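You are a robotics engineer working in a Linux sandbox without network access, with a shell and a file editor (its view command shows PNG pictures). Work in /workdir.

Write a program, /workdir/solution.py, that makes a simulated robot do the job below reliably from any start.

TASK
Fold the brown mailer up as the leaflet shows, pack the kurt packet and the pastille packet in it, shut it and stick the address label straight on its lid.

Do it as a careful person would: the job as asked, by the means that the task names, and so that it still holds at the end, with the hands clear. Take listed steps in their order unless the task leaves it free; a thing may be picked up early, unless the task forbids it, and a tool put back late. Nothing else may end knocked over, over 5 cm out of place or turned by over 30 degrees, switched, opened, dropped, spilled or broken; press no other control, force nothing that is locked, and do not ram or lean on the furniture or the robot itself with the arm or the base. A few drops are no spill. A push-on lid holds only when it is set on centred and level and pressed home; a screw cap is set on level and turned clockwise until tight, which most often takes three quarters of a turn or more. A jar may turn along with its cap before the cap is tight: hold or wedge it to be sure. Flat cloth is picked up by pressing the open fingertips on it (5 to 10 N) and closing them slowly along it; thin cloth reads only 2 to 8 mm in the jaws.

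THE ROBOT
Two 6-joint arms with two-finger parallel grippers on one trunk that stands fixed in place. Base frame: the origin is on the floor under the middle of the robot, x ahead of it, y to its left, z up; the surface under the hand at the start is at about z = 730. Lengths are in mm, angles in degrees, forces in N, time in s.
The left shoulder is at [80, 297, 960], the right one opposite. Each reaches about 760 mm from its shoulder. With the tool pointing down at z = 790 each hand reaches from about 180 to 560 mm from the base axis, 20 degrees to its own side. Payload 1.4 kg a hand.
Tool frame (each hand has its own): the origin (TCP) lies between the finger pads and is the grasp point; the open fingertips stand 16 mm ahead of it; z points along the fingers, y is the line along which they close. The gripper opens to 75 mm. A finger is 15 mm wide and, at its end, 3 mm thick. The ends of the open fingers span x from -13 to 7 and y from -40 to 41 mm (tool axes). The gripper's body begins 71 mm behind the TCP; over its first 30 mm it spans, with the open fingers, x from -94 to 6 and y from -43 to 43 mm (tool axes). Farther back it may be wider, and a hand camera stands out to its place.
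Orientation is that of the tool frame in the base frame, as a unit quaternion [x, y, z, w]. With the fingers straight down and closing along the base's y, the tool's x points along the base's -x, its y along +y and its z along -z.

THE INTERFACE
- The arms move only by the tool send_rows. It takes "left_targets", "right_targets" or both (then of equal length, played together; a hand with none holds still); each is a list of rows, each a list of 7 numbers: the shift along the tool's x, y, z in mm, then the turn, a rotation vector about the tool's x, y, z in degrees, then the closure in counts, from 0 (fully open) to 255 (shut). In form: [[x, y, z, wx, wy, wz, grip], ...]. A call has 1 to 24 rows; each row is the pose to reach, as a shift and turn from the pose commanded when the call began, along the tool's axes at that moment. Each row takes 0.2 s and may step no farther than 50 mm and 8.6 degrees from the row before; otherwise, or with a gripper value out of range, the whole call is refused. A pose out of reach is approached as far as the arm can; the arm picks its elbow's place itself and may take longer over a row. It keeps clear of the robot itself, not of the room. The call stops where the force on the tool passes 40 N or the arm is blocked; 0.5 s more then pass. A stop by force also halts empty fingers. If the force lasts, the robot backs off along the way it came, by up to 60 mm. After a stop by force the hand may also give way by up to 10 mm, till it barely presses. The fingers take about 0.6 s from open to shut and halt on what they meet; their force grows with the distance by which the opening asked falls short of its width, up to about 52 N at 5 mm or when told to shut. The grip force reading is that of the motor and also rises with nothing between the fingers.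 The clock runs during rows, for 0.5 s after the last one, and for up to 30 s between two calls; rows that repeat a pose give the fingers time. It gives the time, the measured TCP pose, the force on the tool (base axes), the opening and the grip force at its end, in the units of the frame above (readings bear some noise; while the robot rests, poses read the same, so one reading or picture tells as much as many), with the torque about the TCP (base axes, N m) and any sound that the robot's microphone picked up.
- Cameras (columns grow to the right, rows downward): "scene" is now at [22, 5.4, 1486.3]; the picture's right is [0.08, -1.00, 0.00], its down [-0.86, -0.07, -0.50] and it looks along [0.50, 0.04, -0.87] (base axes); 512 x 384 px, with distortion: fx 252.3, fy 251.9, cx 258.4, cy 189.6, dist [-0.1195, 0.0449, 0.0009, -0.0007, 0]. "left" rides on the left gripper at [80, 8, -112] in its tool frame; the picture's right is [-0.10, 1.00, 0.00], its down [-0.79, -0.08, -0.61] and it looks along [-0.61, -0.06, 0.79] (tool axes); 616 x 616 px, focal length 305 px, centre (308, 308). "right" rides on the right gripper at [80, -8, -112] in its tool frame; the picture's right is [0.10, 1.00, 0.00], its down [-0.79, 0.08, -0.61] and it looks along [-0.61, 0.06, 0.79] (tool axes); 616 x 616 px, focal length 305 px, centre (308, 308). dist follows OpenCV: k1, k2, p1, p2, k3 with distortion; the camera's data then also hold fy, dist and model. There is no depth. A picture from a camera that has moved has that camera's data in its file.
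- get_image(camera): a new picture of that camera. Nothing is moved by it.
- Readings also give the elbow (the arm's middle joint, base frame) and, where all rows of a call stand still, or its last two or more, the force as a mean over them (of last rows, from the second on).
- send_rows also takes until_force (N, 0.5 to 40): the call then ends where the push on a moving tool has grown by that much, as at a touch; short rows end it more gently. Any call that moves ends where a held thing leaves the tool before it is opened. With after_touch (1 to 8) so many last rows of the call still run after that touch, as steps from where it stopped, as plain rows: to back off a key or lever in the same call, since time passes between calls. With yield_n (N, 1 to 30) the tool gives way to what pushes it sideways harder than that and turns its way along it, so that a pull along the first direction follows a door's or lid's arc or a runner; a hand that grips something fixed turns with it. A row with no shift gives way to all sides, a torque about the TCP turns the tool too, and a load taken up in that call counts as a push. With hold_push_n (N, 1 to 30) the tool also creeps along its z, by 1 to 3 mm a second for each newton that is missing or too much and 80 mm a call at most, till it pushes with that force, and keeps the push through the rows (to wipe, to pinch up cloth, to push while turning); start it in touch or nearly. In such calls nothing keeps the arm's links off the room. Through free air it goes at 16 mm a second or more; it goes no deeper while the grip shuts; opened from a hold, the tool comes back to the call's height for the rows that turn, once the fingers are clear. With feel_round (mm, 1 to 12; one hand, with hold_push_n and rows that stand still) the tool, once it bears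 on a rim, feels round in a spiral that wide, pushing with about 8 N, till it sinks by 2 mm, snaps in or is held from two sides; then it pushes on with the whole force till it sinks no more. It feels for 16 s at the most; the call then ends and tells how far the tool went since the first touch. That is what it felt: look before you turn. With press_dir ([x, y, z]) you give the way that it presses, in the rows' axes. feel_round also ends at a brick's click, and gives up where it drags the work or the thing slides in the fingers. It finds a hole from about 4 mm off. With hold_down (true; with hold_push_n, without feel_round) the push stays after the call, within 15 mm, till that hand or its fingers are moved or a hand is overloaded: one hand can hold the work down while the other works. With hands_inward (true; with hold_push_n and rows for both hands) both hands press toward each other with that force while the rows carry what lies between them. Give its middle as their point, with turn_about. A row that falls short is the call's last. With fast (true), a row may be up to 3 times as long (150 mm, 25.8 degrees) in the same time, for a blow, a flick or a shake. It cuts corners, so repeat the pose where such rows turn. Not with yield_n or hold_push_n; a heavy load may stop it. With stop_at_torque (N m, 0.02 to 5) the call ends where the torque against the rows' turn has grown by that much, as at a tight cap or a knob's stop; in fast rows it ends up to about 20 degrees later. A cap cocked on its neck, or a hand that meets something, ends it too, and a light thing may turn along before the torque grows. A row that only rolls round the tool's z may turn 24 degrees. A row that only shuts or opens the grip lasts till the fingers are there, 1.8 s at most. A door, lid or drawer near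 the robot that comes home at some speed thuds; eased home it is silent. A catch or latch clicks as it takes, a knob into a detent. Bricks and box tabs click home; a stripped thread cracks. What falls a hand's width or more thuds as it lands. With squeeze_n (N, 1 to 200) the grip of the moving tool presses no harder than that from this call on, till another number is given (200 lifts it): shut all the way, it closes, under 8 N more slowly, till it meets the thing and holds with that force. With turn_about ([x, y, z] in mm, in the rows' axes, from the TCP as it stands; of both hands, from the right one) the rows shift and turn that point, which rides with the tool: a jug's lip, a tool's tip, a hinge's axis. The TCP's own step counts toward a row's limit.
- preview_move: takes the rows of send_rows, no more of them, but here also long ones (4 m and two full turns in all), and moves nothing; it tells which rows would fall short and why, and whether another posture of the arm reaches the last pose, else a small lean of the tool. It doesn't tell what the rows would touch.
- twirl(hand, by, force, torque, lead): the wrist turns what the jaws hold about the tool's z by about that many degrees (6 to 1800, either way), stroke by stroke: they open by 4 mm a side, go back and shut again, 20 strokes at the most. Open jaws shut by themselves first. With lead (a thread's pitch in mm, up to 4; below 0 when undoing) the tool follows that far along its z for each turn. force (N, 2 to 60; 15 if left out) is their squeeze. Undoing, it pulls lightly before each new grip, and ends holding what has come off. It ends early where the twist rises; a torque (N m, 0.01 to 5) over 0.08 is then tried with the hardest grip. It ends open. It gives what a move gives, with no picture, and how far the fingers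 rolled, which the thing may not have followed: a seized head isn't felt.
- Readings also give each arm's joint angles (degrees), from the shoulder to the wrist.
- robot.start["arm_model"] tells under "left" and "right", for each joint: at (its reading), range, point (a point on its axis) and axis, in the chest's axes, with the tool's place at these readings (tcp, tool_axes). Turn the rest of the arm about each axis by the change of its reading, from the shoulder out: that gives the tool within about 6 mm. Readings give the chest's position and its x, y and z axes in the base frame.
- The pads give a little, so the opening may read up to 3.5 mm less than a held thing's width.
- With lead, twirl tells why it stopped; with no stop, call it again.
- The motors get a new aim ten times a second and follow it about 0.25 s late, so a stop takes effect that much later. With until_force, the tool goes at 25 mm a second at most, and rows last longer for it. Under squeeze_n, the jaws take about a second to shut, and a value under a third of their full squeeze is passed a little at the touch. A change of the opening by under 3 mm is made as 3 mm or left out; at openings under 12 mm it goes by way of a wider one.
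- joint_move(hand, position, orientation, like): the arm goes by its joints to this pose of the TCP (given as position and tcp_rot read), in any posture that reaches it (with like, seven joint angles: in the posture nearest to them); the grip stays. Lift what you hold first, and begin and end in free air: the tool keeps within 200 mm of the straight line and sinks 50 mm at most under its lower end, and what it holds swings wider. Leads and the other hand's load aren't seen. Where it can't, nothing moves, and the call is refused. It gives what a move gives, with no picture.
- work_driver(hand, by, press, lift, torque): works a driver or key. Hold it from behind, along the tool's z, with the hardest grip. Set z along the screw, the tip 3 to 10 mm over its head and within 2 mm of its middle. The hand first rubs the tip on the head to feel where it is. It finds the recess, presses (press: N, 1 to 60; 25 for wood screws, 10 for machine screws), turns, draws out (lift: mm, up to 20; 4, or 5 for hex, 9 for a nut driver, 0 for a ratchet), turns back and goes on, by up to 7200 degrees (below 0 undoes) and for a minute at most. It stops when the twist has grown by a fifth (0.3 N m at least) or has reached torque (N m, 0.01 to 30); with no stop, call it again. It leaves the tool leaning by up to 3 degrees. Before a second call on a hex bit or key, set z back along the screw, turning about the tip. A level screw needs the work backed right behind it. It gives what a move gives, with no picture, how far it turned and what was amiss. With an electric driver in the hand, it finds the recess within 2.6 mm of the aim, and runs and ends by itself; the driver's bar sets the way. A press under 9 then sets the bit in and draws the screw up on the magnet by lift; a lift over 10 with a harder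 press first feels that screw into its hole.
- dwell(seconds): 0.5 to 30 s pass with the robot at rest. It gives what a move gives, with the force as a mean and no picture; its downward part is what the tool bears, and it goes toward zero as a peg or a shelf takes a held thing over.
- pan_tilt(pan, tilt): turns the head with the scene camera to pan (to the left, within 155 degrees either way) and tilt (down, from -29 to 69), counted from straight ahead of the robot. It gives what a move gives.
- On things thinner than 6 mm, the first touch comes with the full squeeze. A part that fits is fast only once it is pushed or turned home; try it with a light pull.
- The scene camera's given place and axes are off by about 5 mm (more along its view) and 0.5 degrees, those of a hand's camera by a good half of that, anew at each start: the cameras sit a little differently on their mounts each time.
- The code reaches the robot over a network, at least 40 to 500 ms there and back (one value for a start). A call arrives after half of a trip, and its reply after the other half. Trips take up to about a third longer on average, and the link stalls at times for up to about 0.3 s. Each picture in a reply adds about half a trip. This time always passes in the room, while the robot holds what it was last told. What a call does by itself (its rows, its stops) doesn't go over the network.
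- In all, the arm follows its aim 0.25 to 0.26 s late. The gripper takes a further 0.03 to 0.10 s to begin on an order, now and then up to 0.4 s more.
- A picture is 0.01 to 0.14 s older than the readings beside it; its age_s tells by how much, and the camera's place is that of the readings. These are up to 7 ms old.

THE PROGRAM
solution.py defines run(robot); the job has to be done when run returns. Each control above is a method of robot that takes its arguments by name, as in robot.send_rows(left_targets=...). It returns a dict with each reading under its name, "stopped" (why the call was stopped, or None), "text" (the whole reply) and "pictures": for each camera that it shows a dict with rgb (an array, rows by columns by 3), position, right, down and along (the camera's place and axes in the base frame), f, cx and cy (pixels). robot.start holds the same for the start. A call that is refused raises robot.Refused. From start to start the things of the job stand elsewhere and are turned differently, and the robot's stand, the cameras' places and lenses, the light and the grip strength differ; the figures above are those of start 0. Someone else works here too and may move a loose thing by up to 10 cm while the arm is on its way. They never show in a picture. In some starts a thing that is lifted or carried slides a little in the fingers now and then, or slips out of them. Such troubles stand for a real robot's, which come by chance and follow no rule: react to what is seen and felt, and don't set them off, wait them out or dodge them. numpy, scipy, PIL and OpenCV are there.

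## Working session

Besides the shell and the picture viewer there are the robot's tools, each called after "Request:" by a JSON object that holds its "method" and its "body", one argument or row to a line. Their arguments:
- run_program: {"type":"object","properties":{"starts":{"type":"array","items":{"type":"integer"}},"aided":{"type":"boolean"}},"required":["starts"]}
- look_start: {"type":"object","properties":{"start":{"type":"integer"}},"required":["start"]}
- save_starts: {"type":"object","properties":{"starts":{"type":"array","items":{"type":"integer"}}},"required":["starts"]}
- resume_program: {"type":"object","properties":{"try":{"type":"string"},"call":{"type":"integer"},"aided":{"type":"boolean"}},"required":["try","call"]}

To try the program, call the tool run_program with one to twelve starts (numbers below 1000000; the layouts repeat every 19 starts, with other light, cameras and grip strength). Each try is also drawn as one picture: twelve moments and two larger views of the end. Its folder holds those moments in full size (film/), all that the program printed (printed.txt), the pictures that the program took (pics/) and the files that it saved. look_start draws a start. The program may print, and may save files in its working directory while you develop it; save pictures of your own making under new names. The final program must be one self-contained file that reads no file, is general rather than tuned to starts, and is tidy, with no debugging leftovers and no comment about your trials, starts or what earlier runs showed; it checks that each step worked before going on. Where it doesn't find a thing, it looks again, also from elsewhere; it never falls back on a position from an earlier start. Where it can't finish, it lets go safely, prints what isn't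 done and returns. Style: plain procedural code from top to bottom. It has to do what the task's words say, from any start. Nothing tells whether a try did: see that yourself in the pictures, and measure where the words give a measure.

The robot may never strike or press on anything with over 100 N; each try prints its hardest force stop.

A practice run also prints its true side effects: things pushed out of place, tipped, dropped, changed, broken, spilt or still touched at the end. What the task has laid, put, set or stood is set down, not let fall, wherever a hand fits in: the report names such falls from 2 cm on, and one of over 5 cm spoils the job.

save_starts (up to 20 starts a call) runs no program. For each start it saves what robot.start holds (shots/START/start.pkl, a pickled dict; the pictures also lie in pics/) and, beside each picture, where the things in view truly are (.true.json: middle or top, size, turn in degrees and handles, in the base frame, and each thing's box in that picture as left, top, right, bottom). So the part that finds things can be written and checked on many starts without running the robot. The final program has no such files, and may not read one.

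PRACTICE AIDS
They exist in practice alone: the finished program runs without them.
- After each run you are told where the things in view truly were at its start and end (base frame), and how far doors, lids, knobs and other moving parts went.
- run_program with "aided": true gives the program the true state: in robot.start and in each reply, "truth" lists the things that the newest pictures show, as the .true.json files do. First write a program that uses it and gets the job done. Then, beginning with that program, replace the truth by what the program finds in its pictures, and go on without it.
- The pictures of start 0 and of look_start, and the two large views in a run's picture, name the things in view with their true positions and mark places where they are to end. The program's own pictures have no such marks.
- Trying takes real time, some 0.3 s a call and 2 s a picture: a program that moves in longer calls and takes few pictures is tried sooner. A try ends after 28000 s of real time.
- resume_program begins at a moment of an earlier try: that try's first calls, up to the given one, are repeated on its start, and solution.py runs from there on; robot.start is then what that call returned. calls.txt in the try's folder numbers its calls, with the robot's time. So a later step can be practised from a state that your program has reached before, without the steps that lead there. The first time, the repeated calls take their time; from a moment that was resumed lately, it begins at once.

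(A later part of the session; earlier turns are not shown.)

```bash
cd /workdir; sh lg.sh 209; cat src/dev.py; cat src/j_run.py
```

```text
RESTORED /workdir/ck/209_345.7.pkl 346.2
 held t363.8 l aim[-73 -59 97] off[6 12 7] w50 box [9 1 1] -0 B92 F92
 roll6 l t369.7 o86.3 t9.3 i9.1 F88.0 B88.0 tab x85.5 z132.6 tip [-115 18 84] tilt -48 w61.8 g0 boxtilt 0
 roll9 l t371.2 o90.2 t18.0 i31.8 F88.0 B88.0 tab x47.3 z111.8 tip [-92 16 74] tilt -42 w58.8 g1 boxtilt 0
 roll15 l t373.3 o90.4 t18.4 i70.4 F88.0 B88.0 tab x32.2 z72.0 tip [-84 18 62] tilt -23 w55.8 g0 boxtilt 1
 roll19 l t375.4 o90.6 t19.0 i111.3 F88.0 B88.0 tab x47.3 z29.6 tip [-81 19 42] tilt -2 w43.0 g1 boxtilt 1
 roll99 l t377.6 o90.6 t54.4 i124.9 F88.0 B88.0 tab x91.7 z5.2 tip [-101 9 15] tilt 0 w8.5 g50 boxtilt 4
 pinched l t377.6 o90.6 t54.4 i124.9 F88.0 B88.0 tab x91.7 z5.2 tip [-101 9 15] tilt 0 w8.5 g50 boxtilt 4
 eased l t378.7 o90.5 t57.1 i122.0 F88.0 B88.0 tab x91.3 z4.9 tip [-101 10 16] tilt 0 w9.2 g9 boxtilt 4
 pressed13 l t380.2 o90.3 t65.3 i114.5 F88.0 B88.0 tab x91.6 z4.1 tip [-98 -53 77] tilt 1 w10.0 g7 boxtilt 4
0 [-7.8, 2.2, 29.8]
 pressed18 l t381.6 o90.2 t66.8 i113.1 F88.0 B88.0 tab x91.6 z3.9 tip [-99 -55 73] tilt 2 w10.0 g8 boxtilt 4
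0 [-4.8, 0.9, 29.7]
 pressed21 l t383.1 o90.1 t67.9 i112.0 F88.0 B88.0 tab x91.6 z3.8 tip [-100 -55 73] tilt 2 w10.1 g8 boxtilt 4
0 [-5.4, 1.5, 31.8]
 let go l t385.4 o53.2 t37.7 i72.8 F88.0 B88.0 tab x75.1 z76.7 tip [-93 -46 147] tilt 2 w24.1 g0 boxtilt 4
 roll6 l t391.0 o73.7 t37.7 i70.5 F88.0 B88.0 tab x50.1 z66.4 tip [-105 15 92] tilt -48 w62.3 g0 boxtilt 3
 roll9 l t392.6 o77.1 t37.3 i70.1 F88.0 B88.0 tab x46.3 z64.3 tip [-92 18 67] tilt -40 w59.5 g0 boxtilt 2
 roll15 l t394.6 o77.7 t40.2 i76.7 F88.0 B88.0 tab x47.1 z53.3 tip [-85 11 50] tilt -21 w56.6 g0 boxtilt 2
 roll19 l t396.7 o87.6 t48.2 i102.3 F91.4 B88.0 tab x62.4 z15.6 tip [-88 1 16] tilt 0 w42.9 g0 boxtilt 2
 roll99 l t399.0 o90.1 t68.6 i111.4 F88.0 B88.0 tab x91.7 z3.7 tip [-101 5 13] tilt 0 w8.6 g41 boxtilt 4
 pinched l t399.0 o90.1 t68.6 i111.4 F88.0 B88.0 tab x91.7 z3.7 tip [-101 5 13] tilt 0 w8.6 g41 boxtilt 4
 eased l t400.1 o90.0 t69.3 i110.7 F88.0 B88.0 tab x91.7 z3.7 tip [-101 4 13] tilt 0 w9.2 g8 boxtilt 4
 TEXT 402.0 ['heard: click, click']
 pressed13 l t402.0 o90.4 t92.2 i88.2 F88.0 B88.0 tab x91.7 z0.9 tip [-97 -60 74] tilt 2 w10.0 g6 boxtilt 9
2 [-5.5, 1.0, 24.7]
 let go l t404.1 o89.6 t90.9 i88.4 F88.0 B88.0 tab x90.4 z1.1 tip [-92 -53 148] tilt 2 w23.7 g0 boxtilt 9
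 LOOK 14 t410 share 0.87 x 441(439) y -35(-35) yaw -92(-92) left outer 87(90) left top 96(91) left inner 97(88) front 89(89) back 91(91)
CHECKPOINT lockL 410.0
 {wL-1, tL91, oR37, feR86, oL90, iL88, beR87}
 LOOK 15 t421 share 0.83 x 433(429) y 41(37) yaw -90(-90)
 TEXT 424.6 ['stopped in row 9 (right hand): the force on the tool passed its limit at 40 N (the readings are from after the stop); the commanded pose is now the measured one']
 LOOK 16 t429 share 0.89 x 436(431) y 39(36) yaw -92(-91) right outer 35(35) right top 6(1) right inner -4(1) front 75(75) back 91(91)
 FAILED lock
 LOOK 17 t438 share 0.88 x 443(436) y 45(41) yaw -95(-94) front 66(90)
 roll6 r t444.1 o49.0 t0.9 i0.8 F90.4 B89.5 tab x184.1 z103.4 tip [171 20 82] tilt -48 w62.4 g0 boxtilt 7
 roll9 r t445.8 o48.9 t0.9 i0.8 F90.4 B89.5 tab x184.3 z103.2 tip [186 20 61] tilt -43 w59.4 g0 boxtilt 0
 roll15 r t448.1 o46.7 t1.3 i1.1 F90.4 B89.5 tab x187.5 z100.4 tip [203 20 51] tilt -23 w56.4 g0 boxtilt 0
 roll19 r t450.5 o33.0 t0.1 i0.3 F90.4 B89.5 tab x209.7 z74.5 tip [250 24 13] tilt -3 w43.3 g0 boxtilt 0
 roll99 r t452.8 o33.0 t0.1 i0.3 F90.4 B89.5 tab x209.7 z74.5 tip [252 37 7] tilt -6 w0.0 g38 boxtilt 0
 pinched r t452.8 o33.0 t0.1 i0.3 F90.4 B89.5 tab x209.7 z74.5 tip [252 37 7] tilt -6 w0.0 g38 boxtilt 0
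 eased r t453.8 o33.0 t0.1 i0.3 F90.4 B89.5 tab x209.7 z74.5 tip [253 37 7] tilt -5 w0.0 g38 boxtilt 0
 pressed13 r t455.3 o33.0 t0.1 i0.3 F90.4 B89.5 tab x209.7 z74.5 tip [263 -26 59] tilt -3 w0.0 g39 boxtilt 0
0 [-3.3, 1.6, 15.0]
 pressed18 r t456.8 o33.0 t0.1 i0.3 F90.4 B89.5 tab x209.7 z74.5 tip [262 -27 58] tilt -4 w0.0 g39 boxtilt 0
0 [-3.8, 1.0, 17.0]
 pressed21 r t458.2 o33.0 t0.1 i0.3 F90.4 B89.5 tab x209.7 z74.5 tip [262 -28 56] tilt -4 w0.0 g39 boxtilt 0
0 [-5.0, 1.7, 21.6]
 let go r t460.5 o33.0 t0.1 i0.3 F90.4 B89.5 tab x209.7 z74.5 tip [259 -12 147] tilt -4 w24.1 g0 boxtilt 0
 TEXT 464.1 ['stopped in row 13 (right hand): the force on the tool passed its limit at 40 N (the readings are from after the stop); the commanded pose is now the measured one']
 LOOK 18 t468 share 0.19 x 450(457) y 87(204) yaw -84(-102) front 90(90) right outer 89(33) right top 85(0) right inner 93(0) back 91(90)
 LOOK 19 t476 share 0.71 x 462(457) y 207(204) yaw -103(-102) front 84(90) right outer 31(31) right top 7(7) right inner -2(-2) back 121(121)
 FAILED lock
 LOOK 20 t487 share 0.18 x 447(467) y 82(207) yaw -91(-108)
 LOOK 21 t494 share 0.78 x 473(467) y 210(207) yaw -107(-108)
 roll6 r t500.0 o49.8 t0.6 i0.5 F90.3 B89.3 tab x183.2 z104.1 tip [167 25 91] tilt -50 w61.6 g0 boxtilt 8
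 roll9 r t501.3 o49.8 t0.6 i0.5 F90.3 B89.3 tab x183.2 z104.1 tip [179 28 73] tilt -45 w58.6 g0 boxtilt 2
 roll15 r t503.4 o44.7 t1.5 i1.4 F90.3 B89.3 tab x190.5 z97.6 tip [204 22 46] tilt -23 w55.6 g0 boxtilt 0
beyond reach right [469.2 131. 777.9] [55.3 82.4 13.1 66.7 126.6 62.8]
beyond reach right [468.6 129.3 771.1] [55.9 79.1 22. 60.5 128.8 62.9]
 roll19 r t505.9 o39.9 t0.9 i1.0 F90.3 B89.3 tab x199.0 z88.7 tip [242 19 8] tilt -0 w43.6 g0 boxtilt 0
 roll99 r t508.2 o39.9 t0.9 i1.0 F90.3 B89.3 tab x199.0 z88.7 tip [250 27 6] tilt -3 w0.0 g40 boxtilt 0
 pinched r t508.2 o39.9 t0.9 i1.0 F90.3 B89.3 tab x199.0 z88.7 tip [250 27 6] tilt -3 w0.0 g40 boxtilt 0
 eased r t509.3 o39.9 t0.9 i1.0 F90.3 B89.3 tab x199.0 z88.7 tip [250 27 6] tilt -3 w0.0 g40 boxtilt 0
 pressed13 r t510.8 o39.9 t0.9 i1.0 F90.3 B89.3 tab x199.0 z88.7 tip [254 -37 57] tilt -1 w0.0 g40 boxtilt 0
0 [-3.4, -2.0, 12.1]
 pressed18 r t512.2 o39.9 t0.9 i1.0 F90.3 B89.3 tab x199.0 z88.7 tip [253 -38 55] tilt -1 w0.0 g40 boxtilt 0
0 [-6.7, -8.6, 16.1]
 pressed21 r t513.7 o39.9 t0.9 i1.0 F90.3 B89.3 tab x199.0 z88.7 tip [252 -40 55] tilt -1 w0.0 g40 boxtilt 0
0 [-4.5, -4.9, 19.4]
 let go r t516.3 o39.9 t0.9 i1.0 F90.3 B89.3 tab x199.0 z88.7 tip [255 -30 142] tilt -1 w24.1 g0 boxtilt 0
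 roll6 r t522.4 o39.9 t0.9 i1.0 F90.3 B89.3 tab x199.0 z88.7 tip [254 31 93] tilt -51 w62.0 g0 boxtilt 0
 roll9 r t523.7 o39.9 t0.9 i1.0 F90.3 B89.3 tab x199.0 z88.7 tip [234 26 74] tilt -46 w59.0 g0 boxtilt 0
 roll15 r t525.8 o39.9 t0.9 i1.0 F90.3 B89.3 tab x199.0 z88.7 tip [239 26 48] tilt -23 w56.0 g0 boxtilt 0
beyond reach right [469.2 131. 777.9] [55.3 82.4 13.1 66.7 126.6 62.8]
beyond reach right [468.6 129.3 771.1] [55.9 79.1 22. 60.5 128.8 62.9]
 roll19 r t528.2 o37.0 t0.5 i0.6 F90.3 B89.3 tab x203.9 z82.7 tip [242 24 22] tilt -2 w43.0 g0 boxtilt 0
 roll99 r t530.5 o37.0 t0.5 i0.6 F90.3 B89.3 tab x203.9 z82.7 tip [258 29 6] tilt -3 w0.0 g40 boxtilt 0
 pinched r t530.5 o37.0 t0.5 i0.6 F90.3 B89.3 tab x203.9 z82.7 tip [258 29 6] tilt -3 w0.0 g40 boxtilt 0
 eased r t531.6 o37.0 t0.5 i0.6 F90.3 B89.3 tab x203.9 z82.7 tip [258 29 6] tilt -3 w0.0 g40 boxtilt 0
 pressed13 r t533.0 o37.0 t0.5 i0.6 F90.3 B89.3 tab x203.9 z82.7 tip [263 -36 57] tilt -1 w0.0 g40 boxtilt 0
0 [-5.2, -8.3, 11.7]
 pressed18 r t534.5 o37.0 t0.5 i0.6 F90.3 B89.3 tab x203.9 z82.7 tip [262 -37 57] tilt -1 w0.0 g40 boxtilt 0
0 [-3.6, -2.1, 15.7]
 pressed21 r t536.0 o37.0 t0.5 i0.6 F90.3 B89.3 tab x203.9 z82.7 tip [262 -38 55] tilt -1 w0.0 g40 boxtilt 0
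0 [-3.4, -0.5, 18.4]
 let go r t538.5 o37.0 t0.5 i0.6 F90.3 B89.3 tab x203.9 z82.7 tip [260 -26 143] tilt -1 w24.1 g0 boxtilt 0
 LOOK 22 t553 share 0.00 x 463(529) y 40(321) yaw -90(-100) right outer 90(32) right top 85(-0) right inner 93(0) front 87(90) back 89(89)
 LOOK 23 t560 share 0.95 x 536(529) y 326(321) yaw -100(-100) right outer 31(31) right top 5(5) right inner -2(-2) front 83(90) back 89(89)
 FAILED lock
GAVE UP a side wall would not lock 560.5 None

# ---- development helpers
import os,re,pickle,time
np.set_printoptions(precision=1,suppress=True,linewidth=220)
def say(*a):
    open('log.txt','a').write(' '.join(str(x) for x in a)+'\n')
def note(r):
    extra=[l for l in r['text'].split('\n') if l.strip() and not l.startswith(('time_s','left_','right_','chest','head','stops so','left joints allow','right joints allow'))]
    if extra: say('  TEXT',r['time_s'],[e[:230] for e in extra])
    if r.get('sound') or r.get('sounds'): say('  SOUND',r.get('sound'),r.get('sounds'))
    if 'truth' in r: S.truth=r['truth']
    record(r)
def start_no():
    m=re.search(r'start(\d+)',os.getcwd());return int(m.group(1)) if m else None
def truth(): return {t['name'].replace('brown mailer ',''):t for t in getattr(S,'truth',None) or S.robot.start.get('truth',[])}
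def snap(c):
    r=S.robot.get_image(camera=c)
    if 'truth' in r: S.truth=r['truth']
    return r['pictures'][c]
def M(*p): return apply(S.M,p)
def Md(*d): return S.M[:3,:3]@np.array(d,float)
def true_frame():
    m=truth()['brown mailer'];S.M=pose([m['centre'][0],m['centre'][1],730],rz(m['yaw']))
SHORT={'front wall':'F','back wall':'B','lid':'lid','tuck flap':'tuck'}
for _s in('left','right'):
    for _a,_b in(('front ear','fe'),('back ear','be'),('outer wall','o'),('wall top','t'),('inner wall','i'),('lid wing','w')): SHORT[_s+' '+_a]=_b+_s[0].upper()
def angles(): return {SHORT.get(k,k):round(v['now']) for k,v in truth().items() if abs(v.get('now',0))>1}
def rep(h,tag=''):
    m=truth().get('brown mailer',{})
    say(tag,h[0],'t',S.last['time_s'],'at',apply(inverse(S.M),where(h)),'dq',true_joints(h)-S.arm[h].aim,'F',S.M[:3,:3].T@S.last[h+'_ft_force'],'w',width(h),m.get('centre'),m.get('yaw'),m.get('tilt'),str(angles()).replace("'",''))
def checkpoint(name):
    d={k:v for k,v in vars(S).items() if k not in('robot','views','rounds','overview','fits','found','rec')};d['last']={k:v for k,v in S.last.items() if k!='pictures'}
    pickle.dump(d,open(f'/workdir/ck/{start_no()}_{S.last["time_s"]:.1f}.pkl','wb'));say('CHECKPOINT',name,S.last['time_s'])
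def restore(robot):
    import glob
    t=robot.start['time_s']
    if t<0.5: return False
    fs=glob.glob(f'/workdir/ck/{start_no()}_*.pkl');f=min(fs,key=lambda f:(round(abs(float(f.rsplit('_',1)[1][:-4])-t),1),-os.path.getmtime(f)))
    vars(S).update(pickle.load(open(f,'rb')));S.robot=robot;say('RESTORED',f,t);return True
LONG={'front wall':'front','back wall':'back','lid':'lid','tuck flap':'tuck'}
for _s in('left','right'):
    for _a,_b in(('front ear','front ear'),('back ear','back ear'),('outer wall','outer'),('wall top','top'),('inner wall','inner'),('lid wing','wing')): LONG[_s+' '+_a]=_s+' '+_b
def true_box():
    t=truth();b=dict(getattr(S,'box',None) or flat_blank(0,0,0));m=t.get('brown mailer')
    if m: b.update(x=m['centre'][0],y=m['centre'][1],yaw=m['yaw'])
    b.update({LONG[k]:v['now'] for k,v in t.items() if k in LONG});return b
def draw_fit(view,box,camera=None,size=400):
    camera=camera_pose(view) if camera is None else camera;im=view.rgb.copy();k=3 if view.name=='scene' else 1
    if hasattr(view,'kind'): im[view.kind==0]=im[view.kind==0]//2+[0,0,70]
    e=find_edges(view,camera,box,3) if hasattr(view,'kind') else None
    im=cv2.resize(im,None,fx=k,fy=k,interpolation=cv2.INTER_CUBIC)
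    for T,slab in zip(frames(box).values(),SLABS): cv2.polylines(im,[np.rint(((pixels(view,camera,apply(T,slab.mean(0)))+.5)*k-.5).clip(-4000,4000)).astype(np.int32)],True,(255,255,0),1)
    if e:
        for p in e.uv: cv2.circle(im,tuple(np.rint((p+.5)*k-.5).astype(int).tolist()),2,(0,255,0),-1)
    if k==3:
        u,v=((pixels(view,camera,vec(box['x']+30,box['y'],760)))*3).astype(int);u=np.clip(u,308,1228);v=np.clip(v,308,844);im=im[v-308:v+308,u-308:u+308]
    else: im=im[::-1,::-1]
    return cv2.resize(im,(size,size),interpolation=cv2.INTER_AREA)
def sheet(ims,path,cols=4):
    ims=list(ims)+[ims[0]*0]*(-len(ims)%cols);cv2.imwrite(path,np.vstack([np.hstack(ims[i:i+cols]) for i in range(0,len(ims),cols)])[...,::-1])
def seen(views,spread,share):
    t=true_box();S.nlook=getattr(S,'nlook',0)+1
    say('  LOOK',S.nlook,'t%.0f'%S.last['time_s'],'share %.2f'%share,' '.join('%s %.0f(%.0f)'%(n,S.box[n],t[n]) for n in spread))
    sheet([draw_fit(v,S.box) for v in views],'look%02d.jpg'%S.nlook,len(views))
    pickle.dump(([SimpleNamespace(**{k:x for k,x in vars(v).items() if k not in('red','light','kind')}) for v in views],S.err,S.mount,S.box,t,spread),open('look%02d.pkl'%S.nlook,'wb'))
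_move=move
def rel(h): return apply(inverse(frames(S.box)['base']),where(h))
def brief(tag=''):
    m=truth().get('brown mailer',{});B=inverse(frames(S.box)['base'])
    if getattr(S,'slip',0) and m:
        TB=inverse(frames(true_box())['base']);say('    ',tag,*['%s on%s off%s F%s'%(h[0],apply(TB,where(h)).round().astype(int),(where(h)-stay(h).p).round().astype(int),np.round(S.last[h+'_ft_force']).astype(int)) for h in S.moved],m['centre'],m['yaw']);return
    say('   ',tag,'t%.1f'%S.last['time_s'],*['%s aim%s off%s w%.0f'%(h[0],apply(B,stay(h).p).round().astype(int),(B[:3,:3]@(where(h)-stay(h).p)).round().astype(int),width(h))+(' f%s'%(B[:3,:3]@S.last[h+'_ft_force']).round().astype(int) if getattr(S,'forces',0) else '') for h in S.moved[:1]],'box',apply(B,m.get('centre',[0,0,0])).round().astype(int),'%.0f'%wrap(m.get('yaw',0)-S.box['yaw']),' '.join('%s%d'%(k,v) for k,v in sorted(angles().items()) if not getattr(S,'only',None) or re.search(S.only,k)))
def move(ways,**o):
    k=getattr(S,'trace',0);S.moved=list(ways)
    if not k or o.get('until_force'): return _move(ways,**o)
    ways={h:[SimpleNamespace(**{**vars(w),'hold':0}) for w in(W if isinstance(W,list) else[W]) for _ in range(w.hold+1)] for h,W in ways.items()}
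    for i in range(0,max(map(len,ways.values())),k):
        try: _move({h:W[i:i+k] for h,W in ways.items() if W[i:i+k]},**o)
        finally: both('') if getattr(S,'both',0) else brief('row%d'%(i+k))
def get_picture(name): return snap(name)

def friction_reading(h,q):
    T,P,axes=chain(h,q);J=np.linalg.inv(np.hstack([np.cross(axes,T[:3,3]-P)/1000,axes]))[:3]*STIFFNESS*np.radians(PLAY)
    return np.linalg.norm(J@np.array(np.meshgrid(*[[-1,1]]*6)).reshape(6,-1),axis=0).max()
def card_points(box):
    out=[];names=[]
    for (n,p),T in zip(PANELS.items(),frames(box).values()):
        lo,hi=p.outline.min(0),p.outline.max(0);g=np.mgrid[lo[0]:hi[0]:4,lo[1]:hi[1]:4].reshape(2,-1).T
        g=np.array([q for q in g if cv2.pointPolygonTest(p.outline.astype(np.float32),tuple(map(float,q)),False)>=0])
        out.append(apply(T,np.insert(g,2,1.5,axis=1)));names+=[n]*len(g)
    return np.vstack(out),names
def graze(routes,tag,least=6,first=0):
    if not hasattr(S,'box'): return
    P,names=card_points(S.box);tree=cKDTree(P);bodies={}
    for h,W in routes.items():
        worst=(99,);prev=S.arm[h]
        for i,arm in enumerate(plan_rows(h,W if isinstance(W,list) else [W])):
            for t in(.5,1):
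                B=balls(h,prev.aim+(arm.aim-prev.aim)*t,arm.opening)[first:];d,k=tree.query(B[:,:3]);d=d-B[:,3];j=d.argmin()
                g=gap_to_stand(h,balls(h,prev.aim+(arm.aim-prev.aim)*t,arm.opening))-8
                if g<worst[0]: worst=(round(g),'row',i,'stand')
                if d[j]<worst[0]: worst=(round(d[j]),'row',i,'ball',int(j+first),names[k[j]])
            prev=arm
        f=sys._getframe(1)
        while f.f_code.co_name in('move','go','fly'): f=f.f_back
        if worst[0]<least: say('  GRAZE',tag,'t%.0f'%S.last['time_s'],h,f.f_code.co_name,place_of(S.box),*worst)
if 'mock' in os.getcwd():
    _fly=fly;_go=go
    def fly(routes): graze(routes,'fly');_fly(routes)
    def go(ways,**o):
        if not o.get('fast'): graze(ways,'move',4,6)
        for h,W in ways.items():
            rows=plan_rows(h,W if isinstance(W,list) else [W]);w=max((friction_reading(h,a.aim),i) for i,a in enumerate(rows))
            f=sys._getframe(1)
            while f.f_code.co_name in('move','go','fly'): f=f.f_back
            if w[0]>24: say('  GRAZE friction t%.0f'%S.last['time_s'],'fly' if o.get('fast') else 'move',h,round(w[0]),rows[w[1]].aim.round(),f.f_code.co_name)
        r=_go(ways,**o);g=gap_between(*[balls(h,S.arm[h].aim,S.arm[h].opening) for h in SIDE])
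        if g<15: say('  GRAZE arms t%.0f'%S.last['time_s'],round(g),*[rel(h).round() for h in SIDE])
        return r

def fine(h,tag):
    b=true_box();B=inverse(frames(b)['base']);tip=apply(B@frames(b)[h+' inner'],(ACROSS[h]*231.5,33,1.5));z=B[:3,:3]@tool_pose(h,true_joints(h))[:3,2]
    say('    ',tag,h[0],'t%.1f'%S.last['time_s'],'o%.1f t%.1f i%.1f F%.1f B%.1f'%tuple(b[n] for n in(h+' outer',h+' top',h+' inner','front','back')),'tab x%.1f z%.1f'%(abs(tip[0]),tip[2]),'tip',apply(B,where(h)).round().astype(int),'tilt %.0f'%np.degrees(np.arcsin(z[0]*ACROSS[h])),'w%.1f g%.0f'%(width(h),S.last[h+'_gripper_force']),'boxtilt',truth().get('brown mailer',{}).get('tilt'))
def both(tag):
    b=true_box();B=inverse(frames(b)['base'])
    say('    ',tag,'t%.1f'%S.last['time_s'],'B%.1f lid%.1f tuck%.1f wL%.1f wR%.1f'%tuple(b[n] for n in('back','lid','tuck','left wing','right wing')),'box',place_of(b),truth().get('brown mailer',{}).get('centre',[0]*3)[2],truth().get('brown mailer',{}).get('tilt'),*['%s%s off%s rot%s f%s'%(h[0],apply(B,where(h)).round().astype(int),(B[:3,:3]@(where(h)-stay(h).p)).round().astype(int),(B[:3,:3]@turn_of(tool_pose(h,true_joints(h))[:3,:3]@stay(h).R.T)).round().astype(int),(B[:3,:3]@S.last[h+'_ft_force']).round().astype(int)) for h in S.moved])

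def lab(tag):
    if 'mock' in os.getcwd(): return
    if tag not in('pinched','peeled','over','laid','left go','end'): return
    V=[take_view(n) for n in(('left','scene') if tag in('over','laid') else ('right','scene') if tag in('pinched','peeled') else ('scene',) if tag=='left go' else ('left','right','scene'))]
    pickle.dump(([SimpleNamespace(**{k:x for k,x in vars(v).items() if k not in('red','light','kind')}) for v in V],S.err,S.mount,S.box,truth(),None),open('lab_%s.pkl'%tag,'wb'))
    t=truth().get('address label',{});b=true_box();B=inverse(frames(b)['base']);f=truth().get('label feeder',{})
    say('    LAB',tag,'t%.1f'%S.last['time_s'],t.get('centre'),t.get('yaw'),t.get('tilt'),'on box',apply(B,t.get('centre',[0,0,0])).round(),'%.0f'%wrap(t.get('yaw',0)-b['yaw']),'tip',where('right').round(),(where('right')-stay('right').p).round(),'w%.1f'%width('right'),'f',np.round(S.last['right_ft_force']),'feeder',f.get('centre'),'lid%.1f'%b['lid'],place_of(b))
def profile(tag):
    if 'mock' in os.getcwd(): return
    views=[take_view(n) for n in('scene','left','right')];b,sh=fit_mailer(views,S.box,{'x':5,'y':5,'yaw':3,'lid':8,'tuck':15});t=true_box()
    say('    PROFILE',tag,'share %.2f'%sh,*['%s %.0f(%.0f)'%(n,b[n],t[n]) for n in('x','y','yaw','lid','tuck')])

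import sys
def set_gauge():
    if truth().get('brown mailer'): S.gauge=frames(true_box())['base']@inverse(frames(S.box)['base']);say('gauge',place_of(S.box),place_of(true_box()))
def record(r):
    S.rec=r
_go0=go
def go(ways,**o):
    ok=_go0(ways,**o);m=truth().get('brown mailer')
    if not m or not hasattr(S,'box') or not S.box: return ok
    f=sys._getframe(1)
    while f.f_code.co_name in('move','go','fly'): f=f.f_back
    B=inverse(frames(true_box())['base'])@getattr(S,'gauge',np.eye(4));old=getattr(S,'old_angles',{});A={**old,**{SHORT[k]:round(v['now']) for k,v in truth().items() if k in SHORT}};S.old_angles=A
    I=lambda v:','.join('%d'%round(x) for x in v)
    open('trace.txt','a').write('%.1f %s%s %s box %s,%d,%d %s\n'%(S.last['time_s'],f.f_code.co_name,'' if ok else ' STOP',' '.join('%s %s o%s f%s w%d'%(h[0].upper(),I(apply(B,where(h))),I(B[:3,:3]@(where(h)-stay(h).p)),I(B[:3,:3]@S.last[h+'_ft_force']),width(h)) for h in ways),I(m['centre']),m['yaw'],m.get('tilt',0),' '.join('%s%d'%(k,A.get(k,0)) for k in sorted(set(A)|set(old)) if abs(A.get(k,0)-old.get(k,0))>0)))
    return ok


# ---------------------------------------------------------------- the job

def attempt(step, expected, least, tries=3, **spread):
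    """Does a step, after which these angles are expected, till a look shows that none is less than its least."""
    for _ in range(tries):
        before = {name: S.box[name] for name in expected}
        try:
            step()
        except Stopped:
            recover()
        look(expected, before, **spread)
        if all(S.box[name] >= angle for name, angle in least.items()):
            return True
        say('  FAILED', {name: round(S.box[name]) for name in least})
    return False


def insist(done, trouble):
    if not done:
        raise GiveUp(trouble)


def front_wall_up():
    for least in (52, 62, 68):
        lift_lid_end(least)
        if attempt(raise_front, {'front': 68}, {'front': 55}, 1 + (least == 68), lid=3):
            return
    raise GiveUp('the front wall stays down')


def back_wall_up():
    insist(attempt(stand_lid_up, {'back': 38, 'lid': 5}, {'back': 26}, tuck=2), 'the lid stays down')
    insist(attempt(raise_back, {'back': 47, 'lid': 2}, {'back': 39}, tuck=2) or S.box['back'] > 33, 'the back wall stays down')


def ears_and_side_up(h):
    ears, outer = [h + ' front ear', h + ' back ear'], h + ' outer'
    insist(attempt(lambda: fold_ears(h), {**dict.fromkeys(ears, 87), 'front': 52, 'back': 34}, dict.fromkeys(ears, 60)), 'an ear stays out')
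    S.box.update(dict.fromkeys(ears, 87))
    insist(attempt(lambda: raise_side(h), {outer: 39, 'front': 68, 'back': 39}, {outer: 24}, x=8, y=8), 'a side wall stays down')


def lock(h, step):
    for _ in range(3):
        before = dict(S.box)
        try:
            step()
        except Stopped:
            recover()
        names = [h + ' outer', h + ' top', h + ' inner', 'front', 'back']
        loose = (68, 42) if h == 'left' else (87, 89)
        look(*(dict(zip(names, angles)) for angles in ((90, 85, 93, 87, 89), (50, 33, 70, *loose), [before[name] for name in names])), x=8, y=8, yaw=4)
        if h in S.locked and S.box[h + ' outer'] > 80:
            S.box.update(zip(names, (90, 85, 93, 87, 89)))
            return
        S.locked.discard(h);say('  FAILED lock')
    raise GiveUp('a side wall would not lock')


def wings_and_tuck():
    wings = ['left wing', 'right wing']
    insist(attempt(lambda: (fold_wings(), bend_tuck()), {**dict.fromkeys(wings, 87), 'lid': 41, 'tuck': 21}, {**dict.fromkeys(wings, 70), 'lid': 30},
                   1, x=8, y=8, yaw=4), 'the wings are not between the walls')
    S.box.update(dict.fromkeys(wings, 87))


def tuck_curled():
    insist(attempt(curl_tuck, {'tuck': 61, 'lid': 37}, {'tuck': 45}), 'the tuck stays straight')


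def lid_shut():
    insist(attempt(tuck_in, {'lid': 90, 'tuck': 89}, {'lid': 84, 'tuck': 75}, 1, x=8, y=8, yaw=4), 'the lid is not shut')


def label_on():
    lid = lid_top()
    lay_label(lid, take_label(lid))
    fly({h: ready(h) for h in SIDE})
    look(x=8, y=8)
    press_label()
    fly({h: rest(h) for h in SIDE});lab('end')
```

```bash
cd /workdir; cat src/a_arm.py src/b_model.py
```

```text
"""Folds the brown mailer, packs the two packets, shuts it and sticks the label on its lid."""
from types import SimpleNamespace

import cv2
import numpy as np
from scipy.ndimage import map_coordinates
from scipy.optimize import least_squares
from scipy.spatial import cKDTree
from scipy.spatial.transform import Rotation as Rot

S = SimpleNamespace()  # what the program knows of the robot and the room
TABLE = 730.0
UP = np.array([0.0, 0.0, 1.0])


class GiveUp(Exception):
    """A step could not be done."""


class Stopped(GiveUp):
    """The robot ended a move by itself."""


# ---------------------------------------------------------------- geometry

def vec(*v):
    return np.array(v, float)


def unit(v):
    return np.asarray(v, float) / np.linalg.norm(v)


def sin(a):
    return np.sin(np.radians(a))


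def cos(a):
    return np.cos(np.radians(a))


def wrap(a, period=360.0):
    return (a + period / 2) % period - period / 2


def rx(a):
    c, s = cos(a), sin(a)
    return np.array([[1, 0, 0], [0, c, -s], [0, s, c]])


def ry(a):
    c, s = cos(a), sin(a)
    return np.array([[c, 0, s], [0, 1, 0], [-s, 0, c]])


def rz(a):
    c, s = cos(a), sin(a)
    return np.array([[c, -s, 0], [s, c, 0], [0, 0, 1]])


def turn(rotvec):
    return Rot.from_rotvec(np.array(rotvec, float), degrees=True).as_matrix()


def turn_of(R):
    return Rot.from_matrix(R).as_rotvec(degrees=True)


def pose(p, R):
    T = np.eye(4)
    T[:3, :3], T[:3, 3] = R, p
    return T


def inverse(T):
    return pose(-T[:3, :3].T @ T[:3, 3], T[:3, :3].T)


def apply(T, P):
    return np.asarray(P, float) @ T[:3, :3].T + T[:3, 3]


def nudge(x, pivot=(0, 0, 0)):
    """A small turn x[:3] about the pivot, then a shift x[3:]."""
    R = turn(x[:3])
    return pose(pivot - R @ pivot + x[3:6], R)


def tool(z, y):
    """The tool's axes with the fingers along z, closing as nearly along y as can be."""
    z = unit(z)
    y = unit(y - z * (z @ y))
    return np.column_stack([np.cross(y, z), y, z])


def robust_fit(residuals, x, scales, plain):
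    """Gauss-Newton steps that discount misses beyond each scale in turn, but for the last few, plain, ones."""
    for scale in scales:
        r = residuals(x)
        J = np.column_stack([(residuals(x + d) - r) / 0.01 for d in 0.01 * np.eye(len(x))])
        step = np.zeros(len(x))
        for _ in range(6):
            weight = 1 / (1 + ((r + J @ step) / scale) ** 2)
            weight[len(r) - plain:] = 1
            step = -np.linalg.solve((J.T * weight) @ J + 1e-9 * np.eye(len(x)), (J.T * weight) @ r)
        x = x + step
    return x


DOWN = tool([0, 0, -1], [0, 1, 0])


# ---------------------------------------------------------------- the arms

SIDE = {'left': 1.0, 'right': -1.0}
OTHER = {'left': 'right', 'right': 'left'}
Q_LOW, Q_HIGH = vec(-148, -88, 22, -88, 2, -118), vec(173, 118, 175, 88, 178, 118)
UPPER_ARM, FOREARM, ELBOW_SET, WRIST = 264.0, 245.0, 60.0, 74.0
HAND, HAND_MASS = vec(44.2, 0, 166.4), vec(26, 0, 76)
PLAY = vec(0.35, 1.28, 1.02, 0.95, 0.95, 0.85)  # degrees by which friction holds a joint back
SAG = vec(0, 0.17, 0.22, 0, 0.15, 0)
STIFFNESS = vec(80, 80, 80, 10, 10, 10)  # N m per radian
FLEX = 0.08  # the gears give by this much more, unseen by the readings
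DROOP = 0.00056  # degrees for each kg mm
TIP, PALM = vec(4.5, 0, 16), vec(5, 0, -71)


def shoulder(h):
    return vec(60, 300 * SIDE[h], 960)


def reach_to(h, p):
    return np.linalg.norm((p - shoulder(h))[:2])


def chain(h, q):
    """The tool's pose as the robot reckons it, and a point on and the direction of each axis."""
    s = SIDE[h]
    R1 = rz(-s * q[0])
    R2 = R1 @ ry(q[1])
    R3 = R2 @ ry(q[2])
    R4 = R3 @ ry(q[3])
    R5 = R4 @ rx(-s * (q[4] - 90))
    R6 = R5 @ rz(-s * q[5])
    P = np.cumsum([shoulder(h), R1[:, 0] * 20, R2[:, 2] * UPPER_ARM, R3 @ [-ELBOW_SET, 0, FOREARM],
                   R4[:, 2] * WRIST, np.zeros(3)], axis=0)
    axes = np.array([-s * UP, R1[:, 1], R1[:, 1], R1[:, 1], -s * R4[:, 0], -s * R5[:, 2]])
    return pose(P[5] + R6 @ HAND, R6), P, axes


def plain_joints(h, T):
    """The joint angles that give this pose by the robot's own reckoning."""
    s, R = SIDE[h], T[:3, :3]
    w = T[:3, 3] - R @ HAND - shoulder(h)
    heading = np.degrees(np.arctan2(w[1], w[0]))
    M = rz(-heading) @ R
    side = -np.degrees(np.arcsin(np.clip(M[1, 2], -1, 1)))
    pitch = np.degrees(np.arctan2(M[0, 2], M[2, 2])) % 360
    N = (ry(pitch) @ rx(side)).T @ M
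    roll = np.degrees(np.arctan2(N[1, 0], N[0, 0]))
    r, z = np.hypot(w[0], w[1]) - 20 - WRIST * sin(pitch), w[2] - WRIST * cos(pitch)
    fore = np.hypot(FOREARM, ELBOW_SET)
    bend = np.arccos(np.clip((r * r + z * z - UPPER_ARM ** 2 - fore ** 2) / (2 * UPPER_ARM * fore), -1, 1))
    q2 = np.degrees(np.arctan2(r, z) - np.arctan2(fore * np.sin(bend), UPPER_ARM + fore * np.cos(bend)))
    q3 = np.degrees(bend + np.arctan2(ELBOW_SET, FOREARM))
    return vec(-s * heading, q2, q3, pitch - q2 - q3, 90 - s * side, -s * roll)


def droop(q):
    """Degrees by which the arm's own weight bends its gears."""
    elbow = UPPER_ARM * sin(q[1])
    wrist = FOREARM * sin(q[1] + q[2]) - ELBOW_SET * cos(q[1] + q[2])
    beyond = 2.1 * wrist + 145 * sin(q[1] + q[2] + q[3])
    pitch = q[1] + q[2] + q[3]
    hand = rx(90 - q[4]) @ rz(-q[5]) @ HAND_MASS
    levers = np.cross([(0, 1, 0), (-1, 0, 0), rx(90 - q[4]) @ -UP], [hand + WRIST * UP, hand, hand]) @ vec(sin(pitch), 0, -cos(pitch))
    return DROOP * np.r_[0, 3.3 * elbow + beyond, beyond, 10 * levers]


def tool_pose(h, q, err=None):
    """Where the tool truly is at these readings; err holds the joints' and the mount's errors."""
    err = S.err[h] if err is None else err
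    return nudge(err[6:12], shoulder(h)) @ chain(h, q + droop(q) + err[:6])[0]


def joints_for(h, p, R, point=TIP):
    """The readings at which that point of the tool truly is at p, with the axes R."""
    err = S.err[h]
    q = plain_joints(h, inverse(nudge(err[6:12], shoulder(h))) @ pose(p - R @ point, R)) - err[:6]
    return q - droop(q - droop(q))


def joint_margin(q):
    return min((q - Q_LOW).min(), (Q_HIGH - q).min())


def margin_of(h, w):
    return joint_margin(joints_for(h, w.p, w.R, TIP if w.point is None else w.point))


def joints(h):
    return np.delete(np.array(S.last[h + '_joint angles'], float), 2)


def give(h, arm):
    """Degrees by which each motor has to lead so that the tool bears the wanted force."""
    T, P, axes = chain(h, arm.aim + S.err[h][:6])
    return np.degrees(np.cross(axes, apply(T, arm.point) - P) @ arm.force / 1000 / STIFFNESS)


def true_joints(h):
    return joints(h) - FLEX * give(h, S.arm[h])


def where(h, point=None):
    return apply(tool_pose(h, true_joints(h)), S.arm[h].point if point is None else point)


def width(h):
    return S.last[h + '_gripper_width']


def counts(opening):
    return int(np.clip(round(255 * (1 - opening / 75)), 0, 255))


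def balls(h, q, opening):
    """Balls (x, y, z, radius) that stand for the fingers (the first six), the hand and the forearm."""
    T, P, _ = chain(h, q + droop(q) + S.err[h][:6])
    y = opening / 2
    hand = [(x, s * (y + dy), z, r) for x, dy, z, r in ((4, 1, 13, 3), (-5, 3, -8, 11), (-16, 4, -35, 18)) for s in (1, -1)]
    hand += [(x, 25 * s, -82, 21) for x in (-15, -73) for s in (1, -1)]
    hand += [(-44, 0, -115, 35), (-44, 0, -165, 35), (20, 0, -118, 14), (50, 0, -118, 14), (80, 0, -116, 24)]
    hand = np.array(hand, float)
    arm = [P[4], P[3]] + [P[2] + (P[3] - P[2]) * t for t in (0, 0.25, 0.5, 0.75)]
    middles = apply(nudge(S.err[h][6:12], shoulder(h)), np.vstack([apply(T, hand[:, :3]), arm]))
    return np.column_stack([middles, np.r_[hand[:, 3], [38] * len(arm)]])


def gap_to_block(B, low, high):
    return (np.linalg.norm(np.maximum(np.maximum(low - B[:, :3], B[:, :3] - high), 0), axis=1) - B[:, 3]).min()


def gap_to_stand(h, B):
    column = gap_to_block(B[:-5], shoulder(h) - (0, 0, 100), shoulder(h) + (0, 0, 40)) - 55
    return min(column, gap_to_block(B, vec(-300, -400, 805), vec(168, 400, 897)))


def gap_between(A, B):
    return (np.linalg.norm(A[:, None, :3] - B[None, :, :3], axis=2) - A[:, None, 3] - B[None, :, 3]).min()


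def room(h, p, R, opening=0.0, point=TIP, others=None):
    """Millimetres to spare in this pose: to the joints' ends, the robot's stand, the table, other balls."""
    q = joints_for(h, p, R, point)
    B = balls(h, q, opening)
    spare = [4 * (joint_margin(q) - 3), gap_to_stand(h, B) - 20, 2 * ((B[6:, 2] - B[6:, 3]).min() - TABLE - 8)]
    low = B[B[:, 2] - B[:, 3] < TABLE + 82]
    spare += list(on_map(S.clear, low) - low[:, 3])
    return min(spare if others is None else spare + [gap_between(B, others) - 15])


def lean(heading, angle, roll=0.0):
    """A tool whose top leans by angle toward heading; at roll 0 the camera is on that side too."""
    return rz(heading + 180) @ ry(-angle) @ rz(roll) @ DOWN


def take_readings_as_aim(h):
    arm = S.arm[h]
    arm.aim, arm.lead, arm.trim, arm.force = joints(h), np.zeros(6), np.zeros(6), np.zeros(3)
    arm.sent = chain(h, arm.aim)[0]


def way(p, R, force=(0, 0, 0), opening=None, point=None, step=30.0, swing=6.0, hold=0):
    """A place for a point of the tool, the force to bear there, and mm and degrees a row."""
    return SimpleNamespace(p=np.array(p, float), R=R, force=np.array(force, float), opening=opening,
                           point=point, step=step, swing=swing, hold=hold)


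def plan_rows(h, ways):
    """Aims that lead the soft joints by their friction and by the give under the force."""
    arm, rows = SimpleNamespace(**vars(S.arm[h])), []
    for w in ways:
        arm.point = arm.point if w.point is None else np.array(w.point, float)
        arm.opening = arm.opening if w.opening is None else w.opening
        T = tool_pose(h, arm.aim)
        p0, R0, force0 = apply(T, arm.point), T[:3, :3], arm.force
        swing = turn_of(R0.T @ w.R)
        n = max(1, int(np.ceil(max(np.linalg.norm(w.p - p0) / w.step, np.linalg.norm(swing) / w.swing) - 1e-3)))
        for t in np.minimum(np.arange(1, n + w.hold + 1) / n, 1):
            q = joints_for(h, p0 + (w.p - p0) * t, R0 @ turn(swing * t), arm.point)
            if joint_margin(q) < 0:
                say('beyond reach', h, w.p, q)
            arm.lead = np.clip(arm.lead + 6 * (q - arm.aim), -PLAY, PLAY)
            arm.aim, arm.force = q, force0 + (w.force - force0) * t
            arm.sent = chain(h, np.clip(q + arm.lead + arm.trim - SAG + (1 + FLEX) * give(h, arm), Q_LOW, Q_HIGH))[0]
            rows.append(SimpleNamespace(**vars(arm)))
    return rows


def go(ways, **options):
    """Moves the hands named in ways together; False if the robot stopped on the way."""
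    plans = {h: plan_rows(h, w if isinstance(w, list) else [w]) for h, w in ways.items()}
    longest = 3 if options.get('fast') else 1
    rows = [{h: S.arm[h] for h in plans}]
    for i in range(max(map(len, plans.values()))):
        before, after = rows[-1], {h: plan[min(i, len(plan) - 1)] for h, plan in plans.items()}
        steps = {h: inverse(before[h].sent) @ after[h].sent for h in plans}
        parts = max(max(np.linalg.norm(D[:3, 3]) / 49, np.linalg.norm(turn_of(D[:3, :3])) / 8.4) for D in steps.values())
        parts = max(1, int(np.ceil(parts / longest)))
        for t in np.arange(1, parts + 1) / parts:
            rows.append({h: SimpleNamespace(**vars(after[h])) for h in plans})
            for h, D in steps.items():
                rows[-1][h].sent = before[h].sent @ pose(D[:3, 3] * t, turn(turn_of(D[:3, :3]) * t))
    for i in range(1, len(rows), 24):
        part, targets = rows[i:i + 24], {}
        for h in plans:
            steps = [inverse(S.arm[h].sent) @ row[h].sent for row in part]
            targets[h + '_targets'] = [D[:3, 3].tolist() + turn_of(D[:3, :3]).tolist() + [counts(row[h].opening)]
                                       for D, row in zip(steps, part)]
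        heard(S.robot.send_rows(**targets, **options))
        S.arm.update(part[-1])
        if S.last['stopped']:
            for h in plans:
                take_readings_as_aim(h)
                S.unsure.add(h)
            return False
    return True


def stay(h, **changes):
    """A way that keeps the hand's present aim."""
    arm = S.arm[h]
    T = tool_pose(h, arm.aim)
    return way(apply(T, arm.point), T[:3, :3], **{'force': arm.force, **changes})


def route(h, p, R, opening=None, point=TIP, over=0.0):
    """Long rows through free air: up to the height over, across with each joint turning the short way, down to p."""
    T = tool_pose(h, S.arm[h].aim)
    start, end = (np.r_[v[:2], max(v[2], over)] for v in (apply(T, point), np.array(p, float)))
    q0, q1 = joints_for(h, start, T[:3, :3], point), joints_for(h, end, R, point)
    swing = np.linalg.norm(turn_of(T[:3, :3].T @ R))
    n = 1 + int(np.ceil(max(np.linalg.norm(end - start) / 70, abs(q1 - q0).max() / 15, swing / 14)))
    ways = [way(start, T[:3, :3], point=point, step=45)] if over > apply(T, point)[2] + 1 else []
    for t in np.interp(np.arange(1, n + 1), [0, 1, n - 1, n], [0, 0.5, n - 1.5, n - 1]) / (n - 1) if n > 2 else (0.5, 1):
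        place, axes = start + (end - start) * t, tool_pose(h, q0 + (q1 - q0) * t)[:3, :3]
        place[0] += max(0, 25 - gap_to_stand(h, balls(h, joints_for(h, place, axes, point), 75))) * (t < 1)
        ways.append(way(place, axes, opening=opening, point=point, step=120, swing=22))
    return ways + [way(p, R, step=35)]


def fly(routes):
    """Takes hands along routes; one of two waits for the other where they would come too close."""
    if len(routes) == 2:
        bodies = {h: [balls(h, arm.aim, arm.opening) for arm in [S.arm[h]] + plan_rows(h, routes[h])] for h in SIDE}

        def gap(choice):
            late, wait = choice
            A, B = bodies[late][:1] * wait + bodies[late], bodies[OTHER[late]]
            return min(30, *(gap_between(A[min(i, len(A) - 1)], B[min(i, len(B) - 1)]) for i in range(1, max(len(A), len(B))))) - wait / 2

        late, wait = max(((h, wait) for wait in (0, 2, 4, 7, 11) for h in SIDE), key=gap)
        routes = {**routes, late: [stay(late)] * wait + routes[late]}
    if not go(routes, fast=True):
        raise Stopped('an arm met something on its way')


def settle(*hands, within=1.2):
    """Corrects each joint by its reading till hands that touch nothing are at their aims."""
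    for _ in range(3):
        off = [h for h in hands if np.linalg.norm(where(h) - stay(h).p) > within]
        for h in off:
            arm = S.arm[h]
            miss = arm.aim - joints(h)
            miss[abs(miss) < 0.14] = 0
            short = miss * arm.lead > 0.95 * abs(miss) * PLAY
            arm.trim = arm.trim + np.clip(miss, -1, 1) * short
            arm.lead = np.where(miss == 0, arm.lead, np.sign(miss) * PLAY)
        if off:
            go({h: stay(h, hold=1) for h in off})


def anchor(h):
    """After a stop, makes the robot's commanded pose known again; the hand must be in free air."""
    arm = S.arm[h]
    T = chain(h, arm.aim)[0]
    heard(S.robot.joint_move(hand=h, position=T[:3, 3].tolist(), orientation=Rot.from_matrix(T[:3, :3]).as_quat().tolist(),
                             like=np.insert(arm.aim, 2, 0).tolist()))
    arm.sent, arm.lead, arm.trim = T, np.zeros(6), np.zeros(6)
    S.unsure.discard(h)


def heard(reply):
    S.last = reply
    S.clicks += reply['text'].count('click')
    note(reply)


def begin(robot):
    S.robot, S.last, S.unsure, S.clicks, S.locked, S.rounds = robot, robot.start, set(), 0, set(), []
    S.err = {'left': np.zeros(18), 'right': np.zeros(18), 'scene': np.zeros(6)}
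    S.mount = {h: inverse(pose(S.last[h + '_position'], Rot.from_quat(S.last[h + '_tcp_rot']).as_matrix()))
               @ given_pose(S.last['pictures'][h]) for h in SIDE if 'pictures' in S.last and h in S.last['pictures']}
    S.arm = {h: SimpleNamespace(point=TIP, opening=75.0) for h in SIDE}
    for h in SIDE:
        take_readings_as_aim(h)


# ---------------------------------------------------------------- the mailer's shape
# Its own axes: x to its right, y from the front wall to the lid, origin under the base's middle.

def arc(x, y, radius, start, end, n):
    return [(x + radius * cos(a), y + radius * sin(a)) for a in np.linspace(start, end, n)]


def blank_panels():
    """For each panel: its parent, a point of its crease, the way it points and its outline when flat."""
    panels = {
        'base': (None, (0, 0), (0, 0), [(-98, -64), (98, -64), (98, 64), (-98, 64)]),
        'front': ('base', (0, -64), (0, -1),
                  [(-95, -64), (-95, -126.3)] + arc(0, -126.3, 11, 180, 0, 5) + [(95, -126.3), (95, -64)]),
        'back': ('base', (0, 64), (0, 1), [(-95, 64), (95, 64), (95, 127), (-95, 127)]),
        'lid': ('back', (0, 127), (0, 1), [(-87, 127), (87, 127), (87, 251.6), (-87, 251.6)]),
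        'tuck': ('lid', (0, 251.6), (0, 1),
                 [(-83.3, 251.6), (83.3, 251.6)] + arc(61.3, 286, 22, 0, 90, 4) + arc(-61.3, 286, 22, 90, 180, 4))}
    ear = [(95, 66.5), (152, 67.5), (155.3, 70.5), (155.3, 109), (132, 122.5), (95, 125)]
    wing = [(87, 129), (97, 131), (105, 134.5), (113, 140), (122, 149), (131, 163), (141.3, 181), (141.3, 225.5), (87, 245)]
    inner = [(168.2, -61), (229.3, -58.5), (229.3, -44), (231.5, -43), (231.5, -24.5), (229.3, -23.5)]
    inner += [(x, -y) for x, y in reversed(inner)]
    for side, s in ACROSS.items():
        for name, parent, crease, outline in (
                ('front ear', 'front', 95, [(x, -y) for x, y in ear]), ('back ear', 'back', 95, ear),
                ('wing', 'lid', 87, wing),
                ('outer', 'base', 98.2, [(98.2, -65.3), (161.2, -65.3), (161.2, 65.3), (98.2, 65.3)]),
                ('top', side + ' outer', 161.2, [(161.2, -61.5), (168.2, -61.5), (168.2, 61.5), (161.2, 61.5)]),
                ('inner', side + ' top', 168.2, inner)):
            panels[side + ' ' + name] = (parent, (s * crease, 0), (s, 0), [(s * x, y) for x, y in outline])
    return {name: SimpleNamespace(parent=parent, crease=vec(*crease, CARD / 2), out=vec(*out, 0), outline=np.array(outline, float))
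            for name, (parent, crease, out, outline) in panels.items()}


ACROSS = {'left': -1.0, 'right': 1.0}
CARD = 3.0
PANELS = blank_panels()
PLACE = ('x', 'y', 'yaw')


def frames(box):
    """For each panel, the pose that takes its flat points to where they are in the room."""
    poses = {'base': pose([box['x'], box['y'], TABLE], rz(box['yaw']))}
    for name, panel in PANELS.items():
        if panel.parent:
            R = ry(-panel.out[0] * box[name]) if panel.out[0] else rx(panel.out[1] * box[name])
            poses[name] = poses[panel.parent] @ pose(panel.crease - R @ panel.crease, R)
    return poses


def on_panel(name, p, **angles):
    return apply(frames({**S.box, **angles})[name], p)


def at(x, y, z):
    return on_panel('base', (x, y, z))


def along(x, y, z):
    return rz(S.box['yaw']) @ vec(x, y, z)


def outline_points():
    """Points along each panel's outline: the panel's number, the point, the outline's direction."""
    rows = []
    for k, panel in enumerate(PANELS.values()):
        for a, b in zip(panel.outline, np.roll(panel.outline, -1, 0)):
            length = np.linalg.norm(b - a)
            if length > 6:
                rows += [(k, *(a + (b - a) * t / length), *((b - a) / length))
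                         for t in np.linspace(3, length - 3, max(1, int(length / 5)))]
    rows = np.array(rows)
    return rows[:, 0].astype(int), np.insert(rows[:, 1:3], 2, 0, axis=1), np.insert(rows[:, 3:5], 2, 0, axis=1)


EDGE_PANEL, EDGE_POINT, EDGE_WAY = outline_points()
SLABS = [np.array([np.insert(p.outline, 2, z, axis=1) for z in (0, CARD)]) for p in PANELS.values()]


def placed(box, panel, P):
    """Flat points, each with its panel's number, taken to the room."""
    T = np.array(list(frames(box).values()))[panel]
    return np.einsum('nij,nj->ni', T[:, :3, :3], P) + T[:, :3, 3]
```

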